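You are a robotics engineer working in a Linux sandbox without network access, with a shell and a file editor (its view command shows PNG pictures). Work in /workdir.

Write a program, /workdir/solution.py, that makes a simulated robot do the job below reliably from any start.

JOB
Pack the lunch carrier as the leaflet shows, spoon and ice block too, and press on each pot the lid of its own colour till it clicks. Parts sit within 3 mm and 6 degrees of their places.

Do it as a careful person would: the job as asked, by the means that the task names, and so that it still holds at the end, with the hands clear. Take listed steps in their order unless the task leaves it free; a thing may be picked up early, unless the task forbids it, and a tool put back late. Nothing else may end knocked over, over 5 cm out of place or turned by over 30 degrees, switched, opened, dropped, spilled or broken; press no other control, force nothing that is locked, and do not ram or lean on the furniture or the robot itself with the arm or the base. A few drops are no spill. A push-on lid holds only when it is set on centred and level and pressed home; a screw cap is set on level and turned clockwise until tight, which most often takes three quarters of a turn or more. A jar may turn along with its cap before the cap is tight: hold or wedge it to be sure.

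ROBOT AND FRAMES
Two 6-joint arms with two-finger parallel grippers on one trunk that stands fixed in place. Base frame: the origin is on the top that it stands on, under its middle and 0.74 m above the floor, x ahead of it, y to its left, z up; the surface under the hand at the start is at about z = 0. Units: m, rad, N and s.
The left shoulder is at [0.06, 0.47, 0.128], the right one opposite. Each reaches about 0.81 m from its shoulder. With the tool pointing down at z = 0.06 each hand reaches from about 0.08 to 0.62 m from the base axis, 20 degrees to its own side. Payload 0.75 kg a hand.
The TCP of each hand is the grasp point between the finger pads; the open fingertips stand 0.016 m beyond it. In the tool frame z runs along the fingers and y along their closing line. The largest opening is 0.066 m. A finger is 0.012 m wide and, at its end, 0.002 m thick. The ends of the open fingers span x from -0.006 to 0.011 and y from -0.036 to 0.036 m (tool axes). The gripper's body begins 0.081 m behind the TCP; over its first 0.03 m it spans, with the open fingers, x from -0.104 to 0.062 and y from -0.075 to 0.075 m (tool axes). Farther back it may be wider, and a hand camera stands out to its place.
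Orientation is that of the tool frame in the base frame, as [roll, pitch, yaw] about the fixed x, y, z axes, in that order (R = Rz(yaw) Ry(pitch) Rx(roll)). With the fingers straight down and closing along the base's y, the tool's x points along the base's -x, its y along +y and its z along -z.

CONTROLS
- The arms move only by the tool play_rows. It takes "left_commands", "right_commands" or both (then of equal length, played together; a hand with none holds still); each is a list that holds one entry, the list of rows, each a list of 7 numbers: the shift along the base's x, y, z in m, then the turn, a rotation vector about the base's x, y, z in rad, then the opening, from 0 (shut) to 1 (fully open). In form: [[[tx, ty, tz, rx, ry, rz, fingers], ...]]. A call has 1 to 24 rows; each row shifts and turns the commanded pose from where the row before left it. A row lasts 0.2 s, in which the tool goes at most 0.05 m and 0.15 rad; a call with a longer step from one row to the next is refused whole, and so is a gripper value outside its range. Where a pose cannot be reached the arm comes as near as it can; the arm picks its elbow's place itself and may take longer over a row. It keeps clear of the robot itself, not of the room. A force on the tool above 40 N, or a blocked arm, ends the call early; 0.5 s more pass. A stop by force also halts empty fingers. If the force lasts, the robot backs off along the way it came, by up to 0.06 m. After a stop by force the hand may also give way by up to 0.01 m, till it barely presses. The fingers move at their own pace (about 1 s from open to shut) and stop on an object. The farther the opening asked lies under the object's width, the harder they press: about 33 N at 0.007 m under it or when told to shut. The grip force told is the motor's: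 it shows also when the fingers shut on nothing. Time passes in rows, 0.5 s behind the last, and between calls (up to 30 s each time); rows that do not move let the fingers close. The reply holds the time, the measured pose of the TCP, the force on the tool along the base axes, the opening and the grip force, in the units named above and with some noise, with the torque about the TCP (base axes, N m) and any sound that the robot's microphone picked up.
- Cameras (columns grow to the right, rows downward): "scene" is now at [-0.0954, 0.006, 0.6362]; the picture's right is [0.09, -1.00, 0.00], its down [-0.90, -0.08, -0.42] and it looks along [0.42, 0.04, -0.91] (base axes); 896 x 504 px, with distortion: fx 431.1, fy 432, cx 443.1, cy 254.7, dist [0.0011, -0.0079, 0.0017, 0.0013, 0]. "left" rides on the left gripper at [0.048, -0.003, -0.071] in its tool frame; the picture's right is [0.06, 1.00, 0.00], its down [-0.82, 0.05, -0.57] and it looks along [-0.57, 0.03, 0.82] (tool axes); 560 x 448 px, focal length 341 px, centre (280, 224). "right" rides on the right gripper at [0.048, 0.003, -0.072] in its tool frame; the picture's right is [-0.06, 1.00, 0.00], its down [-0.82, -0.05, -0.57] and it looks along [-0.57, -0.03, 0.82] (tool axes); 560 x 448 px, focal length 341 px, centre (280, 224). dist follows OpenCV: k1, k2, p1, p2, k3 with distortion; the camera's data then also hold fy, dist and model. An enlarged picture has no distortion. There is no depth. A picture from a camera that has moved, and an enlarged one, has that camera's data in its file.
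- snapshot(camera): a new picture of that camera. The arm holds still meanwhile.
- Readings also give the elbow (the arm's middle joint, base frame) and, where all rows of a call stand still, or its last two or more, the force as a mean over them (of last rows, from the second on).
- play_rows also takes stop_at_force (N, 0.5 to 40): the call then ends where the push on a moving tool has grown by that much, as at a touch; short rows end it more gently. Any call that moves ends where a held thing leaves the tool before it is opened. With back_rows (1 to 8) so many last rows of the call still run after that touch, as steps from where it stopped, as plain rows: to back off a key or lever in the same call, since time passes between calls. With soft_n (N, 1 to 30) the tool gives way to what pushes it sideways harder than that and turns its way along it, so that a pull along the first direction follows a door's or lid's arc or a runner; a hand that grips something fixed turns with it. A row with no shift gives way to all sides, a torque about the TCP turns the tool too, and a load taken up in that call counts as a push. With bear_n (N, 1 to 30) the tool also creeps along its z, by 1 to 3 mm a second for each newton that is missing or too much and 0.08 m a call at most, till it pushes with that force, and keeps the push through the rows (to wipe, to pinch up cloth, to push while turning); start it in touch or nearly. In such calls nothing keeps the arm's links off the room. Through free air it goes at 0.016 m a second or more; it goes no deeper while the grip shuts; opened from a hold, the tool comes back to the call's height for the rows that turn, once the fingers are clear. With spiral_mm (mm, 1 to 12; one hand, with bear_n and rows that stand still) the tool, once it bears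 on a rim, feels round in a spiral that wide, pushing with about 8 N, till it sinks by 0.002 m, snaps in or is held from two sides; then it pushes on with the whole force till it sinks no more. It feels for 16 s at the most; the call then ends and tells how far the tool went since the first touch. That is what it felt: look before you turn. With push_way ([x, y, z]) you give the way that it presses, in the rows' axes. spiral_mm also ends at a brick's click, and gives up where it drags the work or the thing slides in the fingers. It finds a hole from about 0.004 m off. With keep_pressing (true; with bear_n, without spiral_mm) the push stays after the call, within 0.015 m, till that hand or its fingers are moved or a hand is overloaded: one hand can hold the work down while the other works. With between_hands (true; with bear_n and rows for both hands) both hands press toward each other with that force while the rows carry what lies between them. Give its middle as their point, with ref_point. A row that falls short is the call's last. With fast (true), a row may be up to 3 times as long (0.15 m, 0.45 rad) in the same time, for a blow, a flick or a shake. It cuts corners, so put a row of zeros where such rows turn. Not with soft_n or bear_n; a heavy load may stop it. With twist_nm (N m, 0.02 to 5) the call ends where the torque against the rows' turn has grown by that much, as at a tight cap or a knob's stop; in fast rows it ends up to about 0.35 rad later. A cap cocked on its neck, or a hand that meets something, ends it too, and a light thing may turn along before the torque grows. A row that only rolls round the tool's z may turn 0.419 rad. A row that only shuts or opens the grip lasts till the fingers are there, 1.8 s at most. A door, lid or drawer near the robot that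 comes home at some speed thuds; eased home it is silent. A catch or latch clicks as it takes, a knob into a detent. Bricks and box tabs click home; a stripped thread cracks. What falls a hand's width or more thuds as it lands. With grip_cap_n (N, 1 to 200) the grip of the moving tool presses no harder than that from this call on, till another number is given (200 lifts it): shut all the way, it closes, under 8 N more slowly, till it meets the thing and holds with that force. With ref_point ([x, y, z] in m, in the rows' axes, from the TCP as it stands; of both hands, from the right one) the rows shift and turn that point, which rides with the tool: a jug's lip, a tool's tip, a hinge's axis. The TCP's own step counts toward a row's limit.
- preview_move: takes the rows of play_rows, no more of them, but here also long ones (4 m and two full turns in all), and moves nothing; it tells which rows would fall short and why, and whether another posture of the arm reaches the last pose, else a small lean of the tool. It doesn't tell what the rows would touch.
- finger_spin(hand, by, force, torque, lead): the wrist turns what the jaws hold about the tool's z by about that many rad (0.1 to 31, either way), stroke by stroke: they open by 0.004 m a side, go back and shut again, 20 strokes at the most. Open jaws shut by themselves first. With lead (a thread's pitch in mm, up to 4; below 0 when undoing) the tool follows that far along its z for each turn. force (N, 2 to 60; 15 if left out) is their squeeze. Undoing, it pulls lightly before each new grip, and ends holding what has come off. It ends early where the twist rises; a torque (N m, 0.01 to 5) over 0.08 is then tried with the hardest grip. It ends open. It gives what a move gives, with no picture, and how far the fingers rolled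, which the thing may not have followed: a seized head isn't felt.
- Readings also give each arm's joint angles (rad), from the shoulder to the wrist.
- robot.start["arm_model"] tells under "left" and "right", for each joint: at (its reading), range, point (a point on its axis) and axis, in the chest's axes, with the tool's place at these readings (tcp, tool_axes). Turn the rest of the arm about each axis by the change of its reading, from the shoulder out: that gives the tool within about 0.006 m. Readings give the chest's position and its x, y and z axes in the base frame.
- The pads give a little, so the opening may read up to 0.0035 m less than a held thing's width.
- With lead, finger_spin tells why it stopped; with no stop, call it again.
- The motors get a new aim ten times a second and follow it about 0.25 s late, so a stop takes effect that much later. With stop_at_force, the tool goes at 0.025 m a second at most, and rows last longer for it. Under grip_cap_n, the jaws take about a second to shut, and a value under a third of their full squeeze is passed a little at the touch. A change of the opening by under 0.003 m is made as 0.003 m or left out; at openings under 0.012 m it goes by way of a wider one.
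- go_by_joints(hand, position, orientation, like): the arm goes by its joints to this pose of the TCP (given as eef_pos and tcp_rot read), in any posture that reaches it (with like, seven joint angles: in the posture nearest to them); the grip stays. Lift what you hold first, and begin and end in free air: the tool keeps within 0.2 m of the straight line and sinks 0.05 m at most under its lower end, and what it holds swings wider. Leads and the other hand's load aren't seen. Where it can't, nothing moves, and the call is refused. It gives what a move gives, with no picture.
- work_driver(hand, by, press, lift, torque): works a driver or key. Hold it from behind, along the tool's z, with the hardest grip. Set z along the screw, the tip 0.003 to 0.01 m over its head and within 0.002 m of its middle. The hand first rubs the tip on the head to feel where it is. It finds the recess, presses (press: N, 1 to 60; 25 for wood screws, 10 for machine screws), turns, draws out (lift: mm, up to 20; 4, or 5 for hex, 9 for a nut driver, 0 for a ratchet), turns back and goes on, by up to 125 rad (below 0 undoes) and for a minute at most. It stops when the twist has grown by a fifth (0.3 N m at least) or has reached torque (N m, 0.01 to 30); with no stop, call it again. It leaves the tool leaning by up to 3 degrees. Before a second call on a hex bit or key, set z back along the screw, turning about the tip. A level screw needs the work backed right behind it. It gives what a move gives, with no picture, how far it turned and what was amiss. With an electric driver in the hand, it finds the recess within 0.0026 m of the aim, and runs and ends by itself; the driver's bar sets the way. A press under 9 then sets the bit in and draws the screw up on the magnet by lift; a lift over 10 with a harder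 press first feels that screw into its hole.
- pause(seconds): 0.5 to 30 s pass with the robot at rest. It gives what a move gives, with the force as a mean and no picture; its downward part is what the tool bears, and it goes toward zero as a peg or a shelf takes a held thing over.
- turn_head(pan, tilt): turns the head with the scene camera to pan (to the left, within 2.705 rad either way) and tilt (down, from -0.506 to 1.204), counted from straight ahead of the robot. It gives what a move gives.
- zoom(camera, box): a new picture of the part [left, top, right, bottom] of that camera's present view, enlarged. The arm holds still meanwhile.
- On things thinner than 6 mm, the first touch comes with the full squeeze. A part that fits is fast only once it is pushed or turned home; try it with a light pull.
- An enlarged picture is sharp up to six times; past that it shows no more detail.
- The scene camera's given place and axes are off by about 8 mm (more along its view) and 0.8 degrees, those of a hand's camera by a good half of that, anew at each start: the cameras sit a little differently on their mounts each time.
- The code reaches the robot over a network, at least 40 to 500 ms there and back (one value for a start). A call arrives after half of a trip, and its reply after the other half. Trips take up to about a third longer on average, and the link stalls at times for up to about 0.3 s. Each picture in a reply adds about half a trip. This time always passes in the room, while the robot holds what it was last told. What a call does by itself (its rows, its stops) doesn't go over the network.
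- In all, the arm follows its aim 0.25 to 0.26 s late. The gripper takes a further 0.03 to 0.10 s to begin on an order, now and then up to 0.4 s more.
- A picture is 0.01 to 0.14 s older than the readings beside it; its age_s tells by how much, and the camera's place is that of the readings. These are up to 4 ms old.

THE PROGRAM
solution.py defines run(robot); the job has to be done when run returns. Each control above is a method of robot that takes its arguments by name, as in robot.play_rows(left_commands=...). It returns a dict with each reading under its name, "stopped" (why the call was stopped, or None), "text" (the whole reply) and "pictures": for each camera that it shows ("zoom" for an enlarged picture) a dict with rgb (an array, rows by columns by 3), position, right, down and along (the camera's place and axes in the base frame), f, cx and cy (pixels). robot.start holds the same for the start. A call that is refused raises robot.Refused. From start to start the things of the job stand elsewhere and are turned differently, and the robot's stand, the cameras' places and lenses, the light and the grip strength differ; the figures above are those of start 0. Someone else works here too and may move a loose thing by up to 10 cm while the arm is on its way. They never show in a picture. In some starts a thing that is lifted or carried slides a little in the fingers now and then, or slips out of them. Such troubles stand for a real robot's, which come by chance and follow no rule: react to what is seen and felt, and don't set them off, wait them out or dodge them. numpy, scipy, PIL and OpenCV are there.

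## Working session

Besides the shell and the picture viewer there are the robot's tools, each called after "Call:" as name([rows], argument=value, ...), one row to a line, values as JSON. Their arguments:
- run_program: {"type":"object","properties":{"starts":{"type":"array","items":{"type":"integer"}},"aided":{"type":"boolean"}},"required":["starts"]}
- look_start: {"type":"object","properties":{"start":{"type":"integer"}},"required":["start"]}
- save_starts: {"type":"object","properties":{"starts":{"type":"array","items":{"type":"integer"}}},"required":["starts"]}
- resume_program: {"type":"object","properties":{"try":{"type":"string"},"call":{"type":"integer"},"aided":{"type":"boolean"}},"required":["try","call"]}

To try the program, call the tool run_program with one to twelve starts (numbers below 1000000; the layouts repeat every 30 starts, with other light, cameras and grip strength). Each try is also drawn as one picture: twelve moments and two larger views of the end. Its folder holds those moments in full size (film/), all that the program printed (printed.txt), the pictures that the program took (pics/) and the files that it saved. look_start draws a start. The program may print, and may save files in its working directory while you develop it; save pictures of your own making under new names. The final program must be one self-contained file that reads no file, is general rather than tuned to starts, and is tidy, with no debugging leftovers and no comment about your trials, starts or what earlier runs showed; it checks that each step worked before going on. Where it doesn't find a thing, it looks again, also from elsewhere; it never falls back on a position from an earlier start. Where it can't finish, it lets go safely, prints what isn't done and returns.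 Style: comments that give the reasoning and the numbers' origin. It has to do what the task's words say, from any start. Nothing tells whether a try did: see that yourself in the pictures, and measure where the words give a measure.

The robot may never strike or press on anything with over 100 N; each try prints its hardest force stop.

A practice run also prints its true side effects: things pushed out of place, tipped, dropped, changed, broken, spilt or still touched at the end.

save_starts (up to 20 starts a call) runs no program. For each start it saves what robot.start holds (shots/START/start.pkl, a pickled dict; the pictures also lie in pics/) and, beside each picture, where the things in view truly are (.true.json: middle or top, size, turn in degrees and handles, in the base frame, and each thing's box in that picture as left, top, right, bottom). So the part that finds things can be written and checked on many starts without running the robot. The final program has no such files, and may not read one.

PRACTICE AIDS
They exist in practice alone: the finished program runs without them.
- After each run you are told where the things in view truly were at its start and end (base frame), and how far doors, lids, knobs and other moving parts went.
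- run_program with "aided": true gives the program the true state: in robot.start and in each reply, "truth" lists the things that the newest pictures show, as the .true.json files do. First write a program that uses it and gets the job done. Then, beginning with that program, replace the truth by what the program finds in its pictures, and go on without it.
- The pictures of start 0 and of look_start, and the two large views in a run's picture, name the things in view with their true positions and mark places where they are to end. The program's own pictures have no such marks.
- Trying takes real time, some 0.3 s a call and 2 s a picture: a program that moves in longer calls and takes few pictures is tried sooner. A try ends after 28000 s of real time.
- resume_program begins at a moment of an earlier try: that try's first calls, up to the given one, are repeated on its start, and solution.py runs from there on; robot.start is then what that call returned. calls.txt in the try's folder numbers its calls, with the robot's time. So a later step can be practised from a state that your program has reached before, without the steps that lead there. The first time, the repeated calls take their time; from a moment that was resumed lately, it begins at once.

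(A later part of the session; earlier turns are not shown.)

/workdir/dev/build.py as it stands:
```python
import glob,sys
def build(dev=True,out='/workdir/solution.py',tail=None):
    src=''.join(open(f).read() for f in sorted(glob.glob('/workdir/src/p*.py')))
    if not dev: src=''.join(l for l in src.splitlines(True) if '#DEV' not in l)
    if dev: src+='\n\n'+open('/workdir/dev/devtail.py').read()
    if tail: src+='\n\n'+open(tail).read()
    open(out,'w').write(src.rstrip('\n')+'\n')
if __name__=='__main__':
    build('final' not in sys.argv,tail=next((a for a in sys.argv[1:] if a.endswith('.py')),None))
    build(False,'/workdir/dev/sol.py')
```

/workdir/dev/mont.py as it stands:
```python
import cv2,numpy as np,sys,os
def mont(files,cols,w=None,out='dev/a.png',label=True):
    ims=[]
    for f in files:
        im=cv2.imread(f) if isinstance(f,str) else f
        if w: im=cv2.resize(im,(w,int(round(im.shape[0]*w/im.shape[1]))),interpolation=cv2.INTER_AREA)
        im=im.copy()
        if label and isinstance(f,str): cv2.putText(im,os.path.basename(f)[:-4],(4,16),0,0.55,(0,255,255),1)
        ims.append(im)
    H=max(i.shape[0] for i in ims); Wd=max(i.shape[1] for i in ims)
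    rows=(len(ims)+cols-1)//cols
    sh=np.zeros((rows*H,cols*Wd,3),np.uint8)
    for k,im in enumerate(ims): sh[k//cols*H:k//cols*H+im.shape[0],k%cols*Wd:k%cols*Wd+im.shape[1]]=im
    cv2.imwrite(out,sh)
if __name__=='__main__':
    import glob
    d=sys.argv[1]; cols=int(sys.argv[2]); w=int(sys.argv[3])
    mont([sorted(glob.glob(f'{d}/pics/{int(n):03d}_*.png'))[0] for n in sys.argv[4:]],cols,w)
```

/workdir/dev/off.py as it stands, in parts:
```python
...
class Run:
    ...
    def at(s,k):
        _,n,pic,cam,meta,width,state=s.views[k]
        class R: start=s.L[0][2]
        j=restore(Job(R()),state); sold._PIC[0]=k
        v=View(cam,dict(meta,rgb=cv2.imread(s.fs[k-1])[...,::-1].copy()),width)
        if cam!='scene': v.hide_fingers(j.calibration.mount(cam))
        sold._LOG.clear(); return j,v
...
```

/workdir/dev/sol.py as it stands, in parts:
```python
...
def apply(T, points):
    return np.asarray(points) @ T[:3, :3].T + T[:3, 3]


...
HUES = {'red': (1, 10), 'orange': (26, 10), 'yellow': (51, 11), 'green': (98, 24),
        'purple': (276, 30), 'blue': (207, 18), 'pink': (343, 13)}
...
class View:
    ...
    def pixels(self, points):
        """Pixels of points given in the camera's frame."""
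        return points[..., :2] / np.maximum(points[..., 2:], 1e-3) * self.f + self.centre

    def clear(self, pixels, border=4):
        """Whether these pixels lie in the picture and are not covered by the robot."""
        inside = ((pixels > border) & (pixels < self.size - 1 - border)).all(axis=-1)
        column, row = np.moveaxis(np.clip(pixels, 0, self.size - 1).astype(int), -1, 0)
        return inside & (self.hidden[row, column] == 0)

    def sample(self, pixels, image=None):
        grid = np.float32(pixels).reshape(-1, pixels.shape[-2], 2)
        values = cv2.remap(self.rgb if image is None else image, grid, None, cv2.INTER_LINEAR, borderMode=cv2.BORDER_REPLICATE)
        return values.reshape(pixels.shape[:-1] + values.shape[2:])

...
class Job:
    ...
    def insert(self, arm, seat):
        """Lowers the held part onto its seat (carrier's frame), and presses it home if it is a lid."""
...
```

View /workdir/dev/a.png

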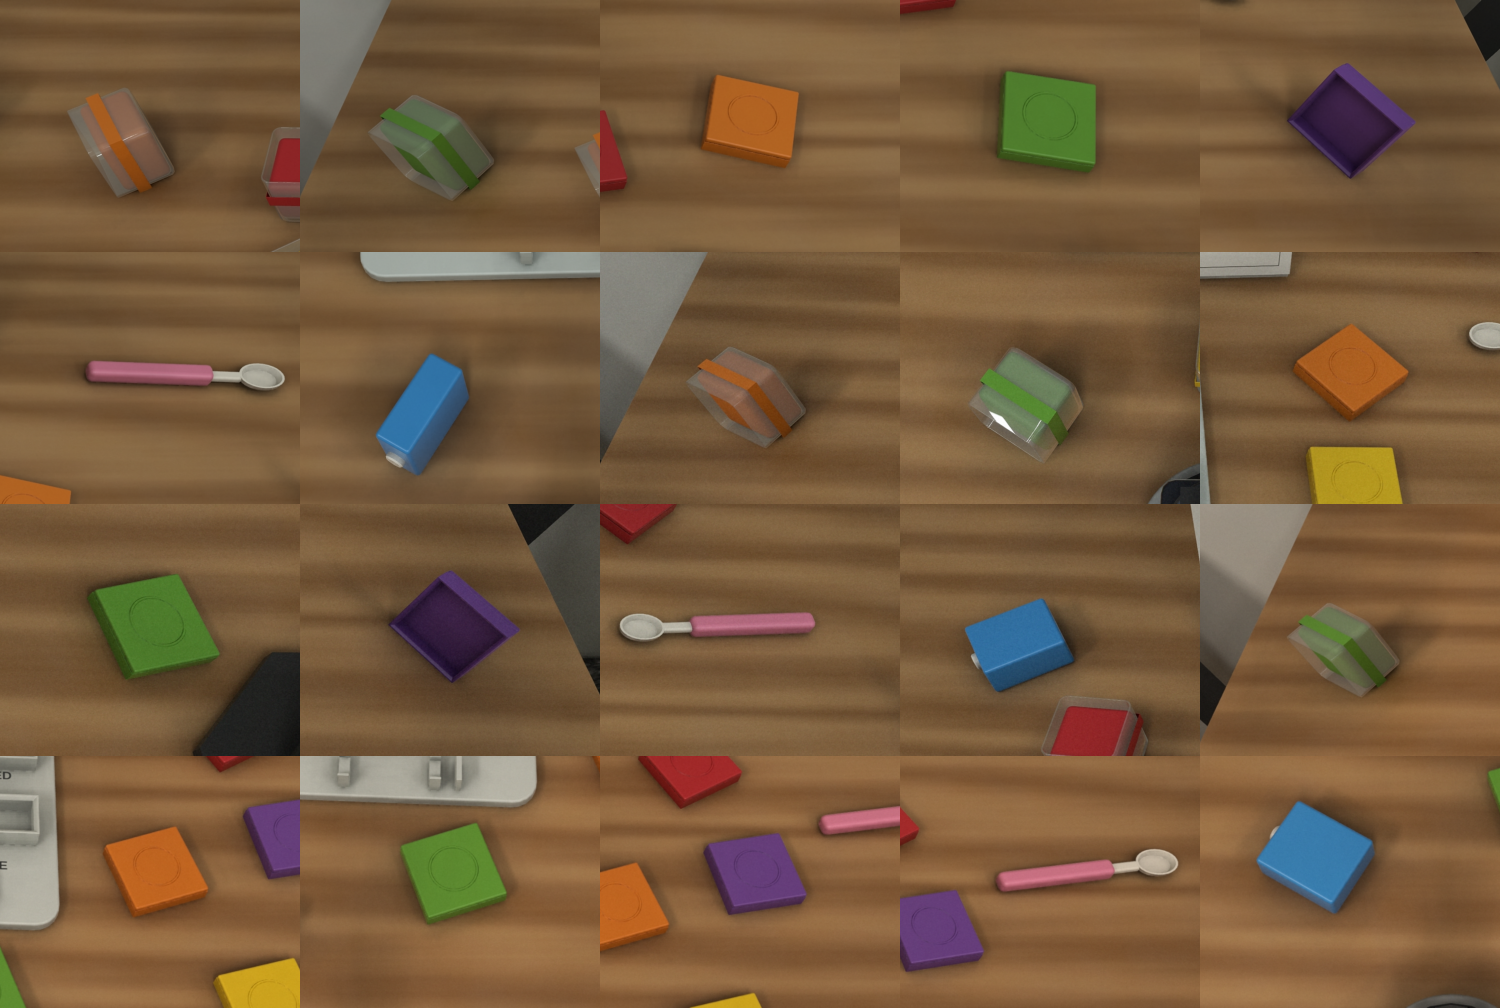

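```bash
cd /workdir; cat > /tmp/t6.py <<'E'
import sys; sys.path.insert(0,'/workdir/dev')
from off import *
for name in ('014_start8','014_start11','014_start13'):
    r=Run(name); n=0
    for k,fs in r.fits.items():
        e=[e for e in fs if e[2].endswith(' lid') and e[2].split()[0] in HUES and e[5]>.8]
        if not e: continue
        n+=1
        if n%5: continue
        j,v=r.at(k); M=e[0][7]; a=np.linspace(0,2*np.pi,48,endpoint=False); R=np.arange(.012,.018,.0005)
        px=v.pixels(apply(M,np.stack([np.outer(R,np.cos(a)),np.outer(R,np.sin(a)),np.full((len(R),48),.0134)],-1)))
        b=np.log(v.sample(px).max(-1)+5)[:,v.clear(px).all(0)].mean(1); print(name,k,e[0][2],np.round((b-np.median(b))*100).astype(int))
E
python /tmp/t6.py
```

```text
014_start8 40 orange lid [  2   2   1   1   0  -3 -13  -5   1  -5  -5   0]
014_start8 55 yellow lid [  2   2   2   2   2  -1 -10  -6  -2  -6  -4   1]
014_start11 44 orange lid [ 2  2  2  2  1 -1 -5 -3  0 -2 -2  0]
014_start11 60 yellow lid [  0   0   0   0   0  -3 -14  -8   0  -7  -6   1]
014_start13 48 purple lid [  4   3   3   3   2  -1 -11  -5   0  -5  -3   0]
```

```bash
cd /workdir; wc -l src/*.py; cat src/p7_job.py
```

```text
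  149 src/p0_geom.py
  140 src/p1_shapes.py
  218 src/p2_vision.py
   83 src/p3_belief.py
   89 src/p4_find.py
  246 src/p5_plan.py
  134 src/p6_arm.py
  541 src/p7_job.py
 1600 total
# ---------------------------------------------------------------- the job

LID_RISE = 0.0347       # a lid that is home has its underside this far over that of its pot
MOST_TROUBLES = 3       # with one part, before it is given up
HEAD_TILT = 1.07        # shows the whole top and the leaflet's lower half
ON_THE_TOP = spread([0.004, 0.004, 0.0004], [0.004, 0.004, 0.08])       # doubt about a part that stands there
IN_THE_FINGERS = spread([0.003, 0.0005, 0.003], [0.01, 0.04, 0.012])   # tool axes: the pads leave x, z and pitch free


class Part:
    """pose: where it lies loose, if known. seated: its pose in the carrier's frame, once packed."""

    def __init__(self, kind, colour, well=None):
        self.kind, self.colour, self.well = kind, colour, well
        self.shape, self.pose, self.seated = SHAPES[kind], None, None
        self.done, self.troubles = False, 0

    def __str__(self):
        return f'{self.colour} {self.kind}'


class Job:
    def __init__(self, robot):
        self.robot, self.calibration = robot, Calibration()
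        self.arms = {hand: Arm(robot, hand, self.calibration) for hand in SIDE}
        self.calibrated, self.leaflet, self.carrier_known = set(), None, False
        self.parts = []
        self.held = self.grasp = self.in_hand = None      # the part in the fingers; its pose in the tool frame

    # ------------------------------------------------------------ what is where

    def pose_of(self, part):
        return part.pose if part.seated is None else self.calibration.carrier() @ part.seated

    def solids(self, parts):
        return [solid for part in parts if part is not self.held and self.pose_of(part) is not None
                for solid in placed(self.pose_of(part), part.shape.solids)]

    def obstacles(self, but=None):
        solids = self.solids(part for part in self.parts if part is not but)
        if self.carrier_known:
            solids += placed(self.calibration.carrier(), carrier_shape().solids)
        if self.leaflet is not None:
            solids += placed(self.leaflet, LEAFLET.solids)
        return Obstacles(solids)

    def blockers(self, view, parts):
        """The solids of these parts and of the held one, in the camera's frame."""
        solids = placed(inv(self.calibration.camera(view)), self.solids(parts))
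        if self.held and view.camera != 'scene':
            solids += placed(inv(self.calibration.mount(view.camera)) @ self.in_hand, self.held.shape.solids)
        return solids

    def pot_of(self, lid):
        return next(part for part in self.parts if part.kind == 'pot' and part.colour == lid.colour)

    def seat(self, part):
        """Where a part belongs, in the carrier's frame. A pot has play, so a lid can centre it."""
        if part.kind == 'spoon':
            return SPOON_SEAT
        return flat(*WELLS[part.well], 0, PLATE_TOP + (LID_RISE if part.kind == 'lid' else 0))

    def apart(self, view, part):
        """The view without the other part of the same colour, whose edges would mislead."""
        twins = [other for other in self.parts if other.colour == part.colour and other is not part]
        return view.without(placed(inv(self.calibration.camera(view)), self.solids(twins)))

    # ------------------------------------------------------------ seeing

    def scene_view(self):
        return View('scene', self.robot.snapshot(camera='scene')['pictures']['scene'])

    def enlarged(self, view, points):
        pixels = view.pixels(apply(inv(self.calibration.camera(view)), points))
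        half = np.maximum(np.ptp(pixels, axis=0) / 2 + 12, view.size / 12)
        half = np.minimum((half / view.size).max(), 0.5) * view.size
        middle = np.clip((pixels.min(axis=0) + pixels.max(axis=0)) / 2, half, view.size - half)
        frame = [int(round(v)) for v in np.r_[middle - half, middle + half]]
        return View('scene', self.robot.zoom(camera='scene', box=frame)['pictures']['zoom'])

    def carrier_members(self):
        """Only its own edges count: what is packed has too much play to tell where it is."""
        return [Member(carrier_shape([part.well for part in self.parts if part.seated is not None]))]

    def carrier_in(self, view):
        return lambda x: inv(self.calibration.camera(view, x)) @ self.calibration.carrier(x)

    def see_carrier(self, view):
        """Learns from a view of the carrier, and tells how many points of its edges were found."""
        relation = self.carrier_in(view)
        self.calibration.loosen_carrier(0.0003)
        members, blockers = self.carrier_members(), self.blockers(view, self.parts)
        expected, doubt = self.calibration.expect(relation)
        found = best_fit(view, members, expected, doubt, blockers, 8)
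        if found.share < 0.8:
            # It is light and may have been nudged. To believe that takes a clearly better fit.
            nudged = best_fit(view, members, expected, doubt + spread([0.005, 0.005, 0], [0, 0, 0.033]), blockers, 16)
            if nudged.count * nudged.share > max(45, 1.3 * found.count * found.share):
                found = nudged
                self.calibration.loosen_carrier(0.005)
        dev('fit', 'carrier', view, members, found, blockers, expected)  #DEV
        if found.share < 0.5 or found.count < 30:
            return 0
        self.calibration.learn(relation, found)
        return found.count

    def find_carrier(self, view):
        yaws = np.arange(0, np.pi, np.pi / 24)
        k, (x, y, _) = rectangle_search(view, self.calibration.camera(view), [flat(0, 0, yaw, PLATE_TOP) for yaw in yaws],
                                        (0.125, 0.102), (0.016, 0.016, 0.016))
        before = yaw_of(self.calibration.carrier())

        def merit(yaw):
            """Only the wells tell which way round it is; once they are filled, memory must."""
            if any(part.seated is not None for part in self.parts):
                return np.cos(yaw - before)
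            self.calibration.reset_carrier(flat(x, y, yaw), 0.008)
            return best_fit(view, self.carrier_members(), *self.calibration.expect(self.carrier_in(view)), tries=4).count
        self.calibration.reset_carrier(flat(x, y, max(yaws[k], yaws[k] + np.pi, key=merit)), 0.008)
        return self.see_carrier(view)

    def find_leaflet(self, view):
        """The leaflet faces the robot within some degrees. Its lowest 0.1 m stands out against the wood."""
        camera = self.calibration.camera(view)
        yaws = np.radians(np.arange(-114, -65, 3))
        k, (x, y, _) = rectangle_search(view, camera, [flat(0, 0, yaw) @ BOARD @ flat(0, 0.05) for yaw in yaws],
                                        (0.21, 0.05), (0.014, 0.014, 0))
        found = fit(view, [Member(LEAFLET)], inv(camera) @ flat(x, y, yaws[k]), spread([0.01, 0.01, 0.002], [0.004, 0.004, 0.04]))
        dev('fit', 'leaflet', view, [Member(LEAFLET)], found, [], inv(camera) @ flat(x, y, yaws[k]))  #DEV
        T = camera @ found.pose
        return flat(T[0, 3], T[1, 3], yaw_of(T)) if found.share > 0.35 else None

    def read_leaflet(self, view):
        """The colours of the five wells, read off the leaflet's view from above; None if unclear."""
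        board = self.leaflet @ BOARD
        view = self.enlarged(view, apply(board, ring(0.06, 0.045, 0, 0, *np.mean([PLAN[2], PLAN[3]], axis=0))))
        patch_points = np.array([[x, y, 0] for x, y in product(np.linspace(-0.009, 0.009, 5), repeat=2)])
        shifts = np.array([[x, y, 0] for x, y in product(np.arange(-0.02, 0.021, 0.002), repeat=2)])
        points = shifts[:, None, None] + np.c_[PLAN, np.zeros(5)][:, None] + patch_points
        pixels = view.pixels(apply(inv(self.calibration.camera(view)) @ board, points))
        levels = np.stack([view.sample(pixels, np.minimum(tint(view.rgb, colour), 0.8)).mean(axis=2) for colour in POT_COLOURS], axis=2)
        best = levels[levels.max(axis=2).sum(axis=1).argmax()]
        colours = [POT_COLOURS[k] for k in best.argmax(axis=1)]
        dev('say', 'plan', colours, best.max(axis=1).round(2), np.sort(best, axis=1)[:, -2].round(2))  #DEV
        return colours if len(set(colours)) == 5 and best.max(axis=1).min() > 0.2 else None

    def candidates(self, view, part, least):
        """Poses in which this part would explain a patch of its colour, the best first."""
        camera = self.calibration.camera(view)
        guesses = [guess_pose(view, camera, part.kind, blob) for blob in blobs(view, part.colour)]
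        poses = [T for score, T in sorted(guesses, key=lambda guess: -guess[0]) if score > least]
        if part.kind == 'spoon':
            poses = [T if bowl_shows(view, inv(camera) @ T) > 0 else T @ flat(0, 0, np.pi) for T in poses]
        twins = [self.pose_of(other) for other in self.parts if other.colour == part.colour and other.seated is not None]
        return [T for T in poses if all(np.linalg.norm((T - twin)[:2, 3]) > 0.045 for twin in twins)]

    def survey(self):
        """Finds the carrier, the leaflet and all loose parts, with the arms out of the way. What is
        not found is sought again with the head turned and the arms elsewhere."""
        sought = None
        for pan, tilt, stand in ((0, HEAD_TILT, 0), (0, 0.95, 1), (0.5, 1.1, 1), (-0.5, 1.1, 1), (0, 1.2, 2)):
            for arm in self.arms.values():
                self.park(arm, stand)
            self.robot.turn_head(pan=pan, tilt=tilt)
            view = self.scene_view()
            if sought is None or not self.carrier_known:
                self.carrier_known = bool((self.carrier_known and self.see_carrier(view)) or self.find_carrier(view))
            if not self.parts:
                self.leaflet = self.find_leaflet(view)
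                colours = self.leaflet is not None and self.read_leaflet(view)
                if not colours:
                    continue
                # The leaflet's order: back row of pots, front row, their lids likewise, spoon and ice.
                self.parts = [Part(kind, colour, well) for kind in ('pot', 'lid') for well, colour in enumerate(colours)]
                self.parts += [Part('spoon', 'pink'), Part('ice block', 'blue', ICE_WELL)]
            if sought is None:
                sought = [part for part in self.parts if part.seated is None and part is not self.held]
            for part in sought:
                part.pose = next(iter(self.candidates(view, part, 0.72 if part.colour in POT_COLOURS else 0.55)), None)
            sought = [part for part in sought if part.pose is None]
            dev('say', 'survey', pan, self.carrier_known, [str(part) for part in sought])  #DEV
            if self.carrier_known and not sought:
                break
        if not (self.carrier_known and self.parts):
            raise Trouble('the carrier or the leaflet was not found')

    def see_fingers(self, view):
        """The fingers' outlines tell how the camera truly sits on the gripper."""
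        def relation(x):
            return inv(self.calibration.mount(view.camera, x))
        members = [Member(finger_shape(view.width))]
        found = best_fit(view, members, *self.calibration.expect(relation), tries=8)
        dev('fit', 'fingers', view, members, found, [], relation(self.calibration.x))  #DEV
        if found.share > 0.55:
            self.calibration.learn(relation, found)
        return found.share > 0.55

    def see_loose(self, view, part):
        """Measures a loose part in a hand's view, where it was or wherever else it shows."""
        blockers = self.blockers(view, [other for other in self.parts if other is not part])
        members = [Member(part.shape, part.colour)]

        def guesses():
            yield part.pose
            yield from self.candidates(view, part, 0.5)
        for guess in guesses():
            def relation(x, standing=flat(guess[0, 3], guess[1, 3], yaw_of(guess))):
                return inv(self.calibration.camera(view, x)) @ standing
            expected, doubt = self.calibration.expect(relation)
            found = best_fit(self.apart(view, part), members, expected, doubt + ON_THE_TOP, blockers, 6, 0.9)
            dev('fit', str(part), view, members, found, blockers, expected)  #DEV
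            if found.share > 0.55 and found.count > 50:
                self.calibration.learn(relation, found, ON_THE_TOP)
                T, period = self.calibration.camera(view) @ found.pose, 2 * np.pi / max(SYMMETRY[part.kind], 2)
                part.pose = flat(T[0, 3], T[1, 3], yaw_of(part.pose) + wrap(yaw_of(T) - yaw_of(part.pose), period), T[2, 3])
                return True
        return False

    def see_held(self, view):
        """Measures how the held part sits in the fingers: it may have slid."""
        part, mount = self.held, self.calibration.mount(view.camera)
        to_part = np.eye(6)
        to_part[:3, :3] = to_part[3:, 3:] = self.in_hand[:3, :3].T
        to_part[:3, 3:] = self.in_hand[:3, :3].T @ np.cross(np.eye(3), self.in_hand[:3, 3] - (0.003, 0, 0.01)).T
        members, before, doubt = [Member(part.shape, part.colour)], inv(mount) @ self.in_hand, to_part @ IN_THE_FINGERS @ to_part.T
        found = fit(view, members, before, doubt * 0.03)
        for widen, enough in ((1, 0.9), (9, 0.7)):
            if found.share < enough:
                slid = best_fit(self.apart(view, part), members, before, doubt * widen, (), 12, 0.92)
                slid = fit(view, members, slid.pose, doubt * 0.03)
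                found = slid if slid.count > 1.08 * found.count else found
        dev('fit', 'held ' + str(part), view, members, found, [], before)  #DEV
        if found.share < 0.55 or found.count < 30:
            raise Trouble(f'the {part} is not seen in the fingers')
        self.in_hand = mount @ found.pose

    def see_packed(self, view, part, seat):
        """A part's pose in the carrier's frame, measured near its seat; None if it is not seen there."""
        carrier = inv(self.calibration.camera(view)) @ self.calibration.carrier()
        others = [other for other in self.parts if other is not part and not (part.kind == 'lid' and other.colour == part.colour)]
        blockers = self.blockers(view, others) + placed(carrier, carrier_shape().solids[1:])
        members = [Member(part.shape, part.colour)]
        found = best_fit(self.apart(view, part), members, carrier @ seat, spread(0.002, 0.04), blockers, 4, 0.7)
        dev('fit', 'packed ' + str(part), view, members, found, blockers, carrier @ seat)  #DEV
        return inv(carrier) @ found.pose if found.share > 0.55 and found.count > 30 else None

    # ------------------------------------------------------------ moving

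    def lowest(self, tool):
        """Height of the fingertips, or of what they hold, with the tool at this pose."""
        points = [FINGERTIP] if not self.held else apply(self.in_hand, CORNERS[self.held.kind])
        return apply(tool, points)[:, 2].min()

    def rise(self, arm):
        """Straight up, till the fingers and what they hold are over everything on the top."""
        for _ in range(3):
            lacking = CARRY_HEIGHT - self.lowest(arm.tool)
            if lacking > 0.005:
                arm.go_straight(raised(arm.tool, lacking), STEADY)

    def travel(self, arm, goal):
        """Up, round to over the goal and down to it."""
        self.rise(arm)
        load = apply(self.in_hand, CORNERS[self.held.kind]) if self.held else None
        lacking = max(0, CARRY_HEIGHT - self.lowest(goal))
        arm.go(sweep(self.calibration, arm.hand, arm.tool, raised(goal, lacking), self.obstacles(), max(arm.width, arm.opening), load))
        if lacking > 0.008:
            arm.go_straight(goal, STEADY)

    def park(self, arm, stand=0):
        """Beside the work, where the arm hides least from the head."""
        x, y, z = ((0.33, 0.5, 0.25), (0.16, 0.76, 0.25), (0.3, 0.3, 0.3))[stand]
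        side = SIDE[arm.hand]
        goal = tool_pose((x, side * y, z), np.arctan2(side * (y - 0.47), x - 0.06))
        if np.linalg.norm(arm.miss(goal)[:3]) > 0.04:
            self.travel(arm, goal)

    def take_over(self, hand):
        """Clears the way for one arm, and before its first use lets it learn its errors."""
        arm = self.arms[hand]
        for other in self.arms.values():
            if other is not arm:
                self.park(other)
        if hand not in self.calibrated:
            self.calibrate(arm)
            self.calibrated.add(hand)
        return arm

    def calibrate(self, arm):
        """Views of the carrier from three sides and heights set the joints' errors apart."""
        foot, good, fingers = shoulder(arm.hand)[:2], 0, False
        arm.opening = FULL_OPENING
        for turn, height in ((0, 0.2), (1.2, 0.16), (-1.2, 0.12), (0, 0.15), (0.6, 0.2)):
            middle = self.calibration.carrier()[:2, 3]
            heading = np.arctan2(*(middle - foot)[::-1]) + turn
            out = middle - 0.07 * np.array([np.cos(heading), np.sin(heading)]) - foot
            spot = foot + out * min(1, 0.49 / np.linalg.norm(out))
            self.travel(arm, tool_pose((*spot, height), np.arctan2(*(middle - spot)[::-1])))
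            view = arm.look()
            fingers = self.see_fingers(view) or fingers
            good += self.see_carrier(view) > 100
            if fingers and good >= 3:
                return
        raise Trouble(f'the {arm.hand} camera does not make out the carrier')

    # ------------------------------------------------------------ picking and placing

    def pick(self, arm, part, grasp):
        planned = part.pose
        arm.opening = opening_for(grasp.width)
        self.travel(arm, look_pose(part.pose @ grasp.tool, part.kind, part.pose))
        # It is measured from afar, and again from just over it in case someone has moved it since.
        for look in range(4):
            before = part.pose
            if not self.see_loose(arm.look(), part):
                raise Trouble(f'the {part} is not where it was')
            change = untwist(inv(planned) @ part.pose)
            if np.hypot(*change[:2]) > 0.035 or abs(change[5]) > 0.35:
                raise Trouble(f'the {part} has moved')
            if look and np.linalg.norm((part.pose - before)[:3, 3]) < 0.003:
                break
            arm.settle(backed_off(part.pose @ grasp.tool, part.kind, part.pose, 0.008), 0.002)
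        goal = part.pose @ grasp.tool
        arm.lower(goal, 10)
        if arm.miss(goal)[2] < -0.005:
            raise Trouble(f'the fingers met something at the {part}')
        for _ in range(3):
            miss = arm.miss(goal)
            if abs(miss[2]) > (0.0018 if GRIP_HEIGHT[part.kind] < 0.01 else 0.004) or np.hypot(*miss[:2]) > 0.0025:
                arm.feel(goal, 12)
        arm.set_opening(0)
        if not self.gripping(arm, grasp):
            raise Trouble(f'the fingers did not shut on the {part}')
        # The pads centre the part and turn it square to them.
        self.held, self.grasp, self.in_hand = part, grasp, inv(grasp.tool)
        self.in_hand[[0, 2], 3] = (inv(arm.tool) @ part.pose)[[0, 2], 3]
        dev('say', 'picked', str(part), arm.width, (arm.miss(goal) * 1e3).round(1))  #DEV
        part.pose = part.seated = None
        self.rise(arm)

    def gripping(self, arm, grasp):
        """The pads give, so the opening reads up to 3.5 mm less than the width between them."""
        return -0.0045 < arm.width - grasp.width < 0.003

    def measure_held(self, arm):
        if not self.gripping(arm, self.grasp):
            raise Trouble(f'the {self.held} slipped out of the fingers')
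        view = arm.look()
        self.see_held(view)
        return view

    def release(self, arm):
        """Opens and draws the fingers back along themselves, to where the camera has the part in view."""
        part, self.held = self.held, None
        part.pose = arm.tool @ self.in_hand
        arm.set_opening(opening_for(self.grasp.width))
        tool = arm.tool
        arm.go(straight(tool, backed_off(tool, part.kind, part.pose, 0.01), 0.01) + [look_pose(tool, part.kind, part.pose)], STEADY)

    def set_down(self, arm, spot):
        part = self.held
        self.travel(arm, raised(spot, CARRY_HEIGHT) @ inv(self.in_hand))
        self.measure_held(arm)
        arm.go_straight(raised(spot, 0.025) @ inv(self.in_hand), STEADY)
        arm.lower(raised(spot, -0.003) @ inv(self.in_hand), 7)
        self.release(arm)
        part.pose = spot
        if not self.see_loose(arm.look(), part):
            raise Trouble(f'the {part} does not stand where it was put')

    def vantage(self, arm, view):
        """The pose nearby from which the camera best sees the carrier past what the fingers hold."""
        mount, obstacles, carrier = self.calibration.mount(arm.hand), self.obstacles(), self.calibration.carrier()
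        around, held = self.solids(self.parts), placed(inv(mount) @ self.in_hand, self.held.shape.solids)

        def merit(offset):
            tool = pose(p=rz(heading_of(arm.tool)) @ offset) @ arm.tool
            back, q = inv(tool @ mount), self.calibration.joints_for(arm.hand, tool)
            normals = visible_outline(view, self.carrier_members(), back @ carrier, placed(back, around) + held)[1]
            # Edges must run both ways to fix a place.
            return (np.log(1 + min(np.linalg.eigvalsh(normals.T @ normals)[0], 80)) - 8 * np.linalg.norm(offset) -
                    0.3 * (strain(q) + crowding(arm.hand, q, tool, arm.width, obstacles)))
        offset = max(product((-0.1, -0.06, -0.03, 0, 0.04), (-0.06, -0.03, 0, 0.03, 0.06), (0, 0.03)), key=merit)
        return pose(p=rz(heading_of(arm.tool)) @ offset) @ arm.tool

    def insert(self, arm, seat):
        """Lowers the held part onto its seat (carrier's frame), and presses it home if it is a lid."""
        part, snaps = self.held, arm.snaps
        entry = {'spoon': 0.027, 'lid': PLATE_TOP + 0.044}.get(part.kind, RIM_TOP) - seat[2, 3]

        def goal(height):
            return self.calibration.carrier() @ raised(seat, height) @ inv(self.in_hand)

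        def is_in():
            """A lid rests 2 mm high till it is pressed. Anything much higher sits on a rim."""
            dev('say', 'down', (arm.miss(goal(0)) * 1e3).round(1), arm.force)  #DEV
            return arm.miss(goal(0))[2] > -0.004 or (part.kind == 'lid' and arm.snaps > snaps)

        for attempt in range(4):
            self.travel(arm, goal(CARRY_HEIGHT + 0.003 - seat[2, 3]))
            view = self.measure_held(arm)
            if self.see_carrier(view) < 120:
                self.travel(arm, self.vantage(arm, view))
                if not self.see_carrier(self.measure_held(arm)):
                    raise Trouble('the carrier is not where it was')
                self.travel(arm, goal(CARRY_HEIGHT + 0.003 - seat[2, 3]))
            arm.go_straight(goal(entry + 0.02), STEADY)
            self.see_carrier(self.measure_held(arm))
            arm.settle(goal(entry + 0.005), 0.001)
            dev('say', 'hover', (arm.miss(goal(entry + 0.005)) * 1e3).round(1))  #DEV
            arm.lower(goal(-0.003), 8)
            # Feeling round for the hole can drag the light carrier, so a fresh aim comes first.
            if attempt and part.kind != 'spoon' and not is_in():
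                arm.seek()
            if is_in():
                break
        else:
            raise Trouble(f'the {part} does not go in')
        part.done = part.kind != 'lid' or arm.snaps > snaps or self.press(arm)
        self.release(arm)
        self.check_packed(arm, part)

    def check_packed(self, arm, part):
        view, seat = arm.look(), self.seat(part)
        self.see_carrier(view)
        seen = self.see_packed(view, part, seat)
        dev('say', 'packed', str(part), None if seen is None else (untwist(inv(seat) @ seen) * 1e3).round(1))  #DEV
        if seen is None or not sits_well(part.kind, seat, seen):
            part.done, part.seated = False, None
            raise Trouble(f'the {part} does not sit in its place')
        part.seated, part.pose = seat, None

    def press(self, arm):
        """Pushes down, some 4 N more each time, till the lid snaps; tells whether it did. The arm
        yields like a spring, the softer the farther it reaches out."""
        reach = np.linalg.norm(arm.tool[:2, 3] - shoulder(arm.hand)[:2])
        step, snaps, top, pushed = np.array([0, 0, -0.0105 * reach ** 2, 0, 0, 0]), arm.snaps, arm.tool[2, 3], 0
        while arm.snaps == snaps and pushed < 16 and arm.force[2] < 35 and top - arm.tool[2, 3] < 0.008:
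            pushed = 0 if arm.play([step / 2, step / 2, 0 * step]) else pushed + 1
            dev('say', 'press', round((top - arm.tool[2, 3]) * 1e3, 1), arm.force, arm.width, arm.snaps - snaps)  #DEV
            if not pushed:
                break
        if pushed:
            arm.play([-step * pushed / 3] * 3)
        return arm.snaps > snaps

    def press_on(self, lid):
        """Presses home, with the shut fingertips, a lid that lies on its pot."""
        top = self.calibration.carrier() @ raised(lid.seated, height_of('lid') - GRIP_HEIGHT['lid'])
        options = grasp_options(self.calibration, 'lid', top, self.obstacles(lid))
        if not options:
            raise Trouble(f'no arm reaches the {lid}')
        (hand, tilt, _), (_, quarter) = min(options.items(), key=lambda option: option[1])
        arm, goal = self.take_over(hand), top @ grasp_pose('lid', quarter, tilt)
        arm.opening = FULL_OPENING
        self.travel(arm, look_pose(goal, 'lid'))
        self.check_packed(arm, lid)
        goal = self.calibration.carrier() @ raised(lid.seated, height_of('lid') - GRIP_HEIGHT['lid']) @ grasp_pose('lid', quarter, tilt)
        arm.set_opening(0)
        arm.settle(raised(goal, 0.008), 0.003)
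        snaps = arm.snaps
        arm.lower(raised(goal, -0.003), 8)
        lid.done = arm.snaps > snaps or self.press(arm)
        arm.go_straight(look_pose(goal, 'lid'), STEADY)
        arm.set_opening(FULL_OPENING)
        self.check_packed(arm, lid)
        if not lid.done:
            raise Trouble(f'the {lid} did not click')

    def pack(self, part):
        """One pick and place: to the part's seat, or to a spot from where it can get there."""
        carrier = self.calibration.carrier()
        move = plan_move(self.calibration, part.kind, part.pose, carrier @ self.seat(part), self.obstacles(part))
        dev('say', 'MOVE', str(part), move.grasp.hand, round(move.cost, 2), round(np.degrees(np.arcsin(move.grasp.tool[2, 0]))), move.target[:3, 3].round(3))  #DEV
        arm = self.take_over(move.grasp.hand)
        self.pick(arm, part, move.grasp)
        if heights(part.kind, move.target).min() > 0.005:
            self.insert(arm, inv(carrier) @ move.target)
        else:
            self.set_down(arm, move.target)

    def recover(self):
        """Gets the hands clear, finds everything anew and puts down what is still held."""
        for arm in self.arms.values():
            if self.held and arm.hand == self.grasp.hand and self.gripping(arm, self.grasp):
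                continue
            if self.held and arm.hand == self.grasp.hand:
                self.held = None
            if arm.opening == 0:
                arm.set_opening(opening_for(arm.width))
        self.survey()
        if self.held:
            arm, kind = self.arms[self.grasp.hand], self.held.kind
            obstacles, foot = self.obstacles(), shoulder(arm.hand)[:2]
            spots = free_spots(kind, obstacles, lambda x, y: np.hypot(x - 0.3, y - 0.5 * foot[1]), 60)
            self.set_down(arm, min(spots, key=lambda spot: holding_cost(self.calibration, arm.hand, kind, spot, inv(self.in_hand), FULL_OPENING, obstacles)))

    def next_part(self):
        for part in self.parts:
            if not part.done and part.troubles < MOST_TROUBLES and (part.kind != 'lid' or self.pot_of(part).done):
                return part
        return None

    def do(self):
        astray, part = True, None
        for _ in range(80):
            try:
                if astray:
                    self.recover()
                astray, part = False, self.next_part()
                if part is None:
                    break
                dev('mark', str(part))  #DEV
                if part.seated is not None:
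                    self.press_on(part)
                elif part.pose is not None:
                    self.pack(part)
                else:
                    raise Trouble(f'the {part} was not found')
            except (Trouble, self.robot.Refused) as trouble:
                print(trouble)
                dev('say', 'TROUBLE', trouble)  #DEV
                dev('mark', 'trouble')  #DEV
                astray = True
                if part:
                    part.troubles += 1
        for arm in self.arms.values():
            self.park(arm)
        missing = [str(part) for part in self.parts if not part.done]
        print('Not done: ' + ', '.join(missing) if missing else 'The carrier is packed.')


def sits_well(kind, seat, T):
    """The task allows 3 mm and 6 degrees. The spoon can lie anywhere along its cradles; a part that
    is down in a well cannot be that far off, so there the limit only leaves room for the measurement."""
    error = untwist(inv(seat) @ T)
    return np.hypot(*error[:2]) < (0.0025 if kind == 'spoon' else 0.004) and abs(error[2]) < 0.0045 and np.linalg.norm(error[3:]) < 0.1


def run(robot):
    Job(robot).do()
```

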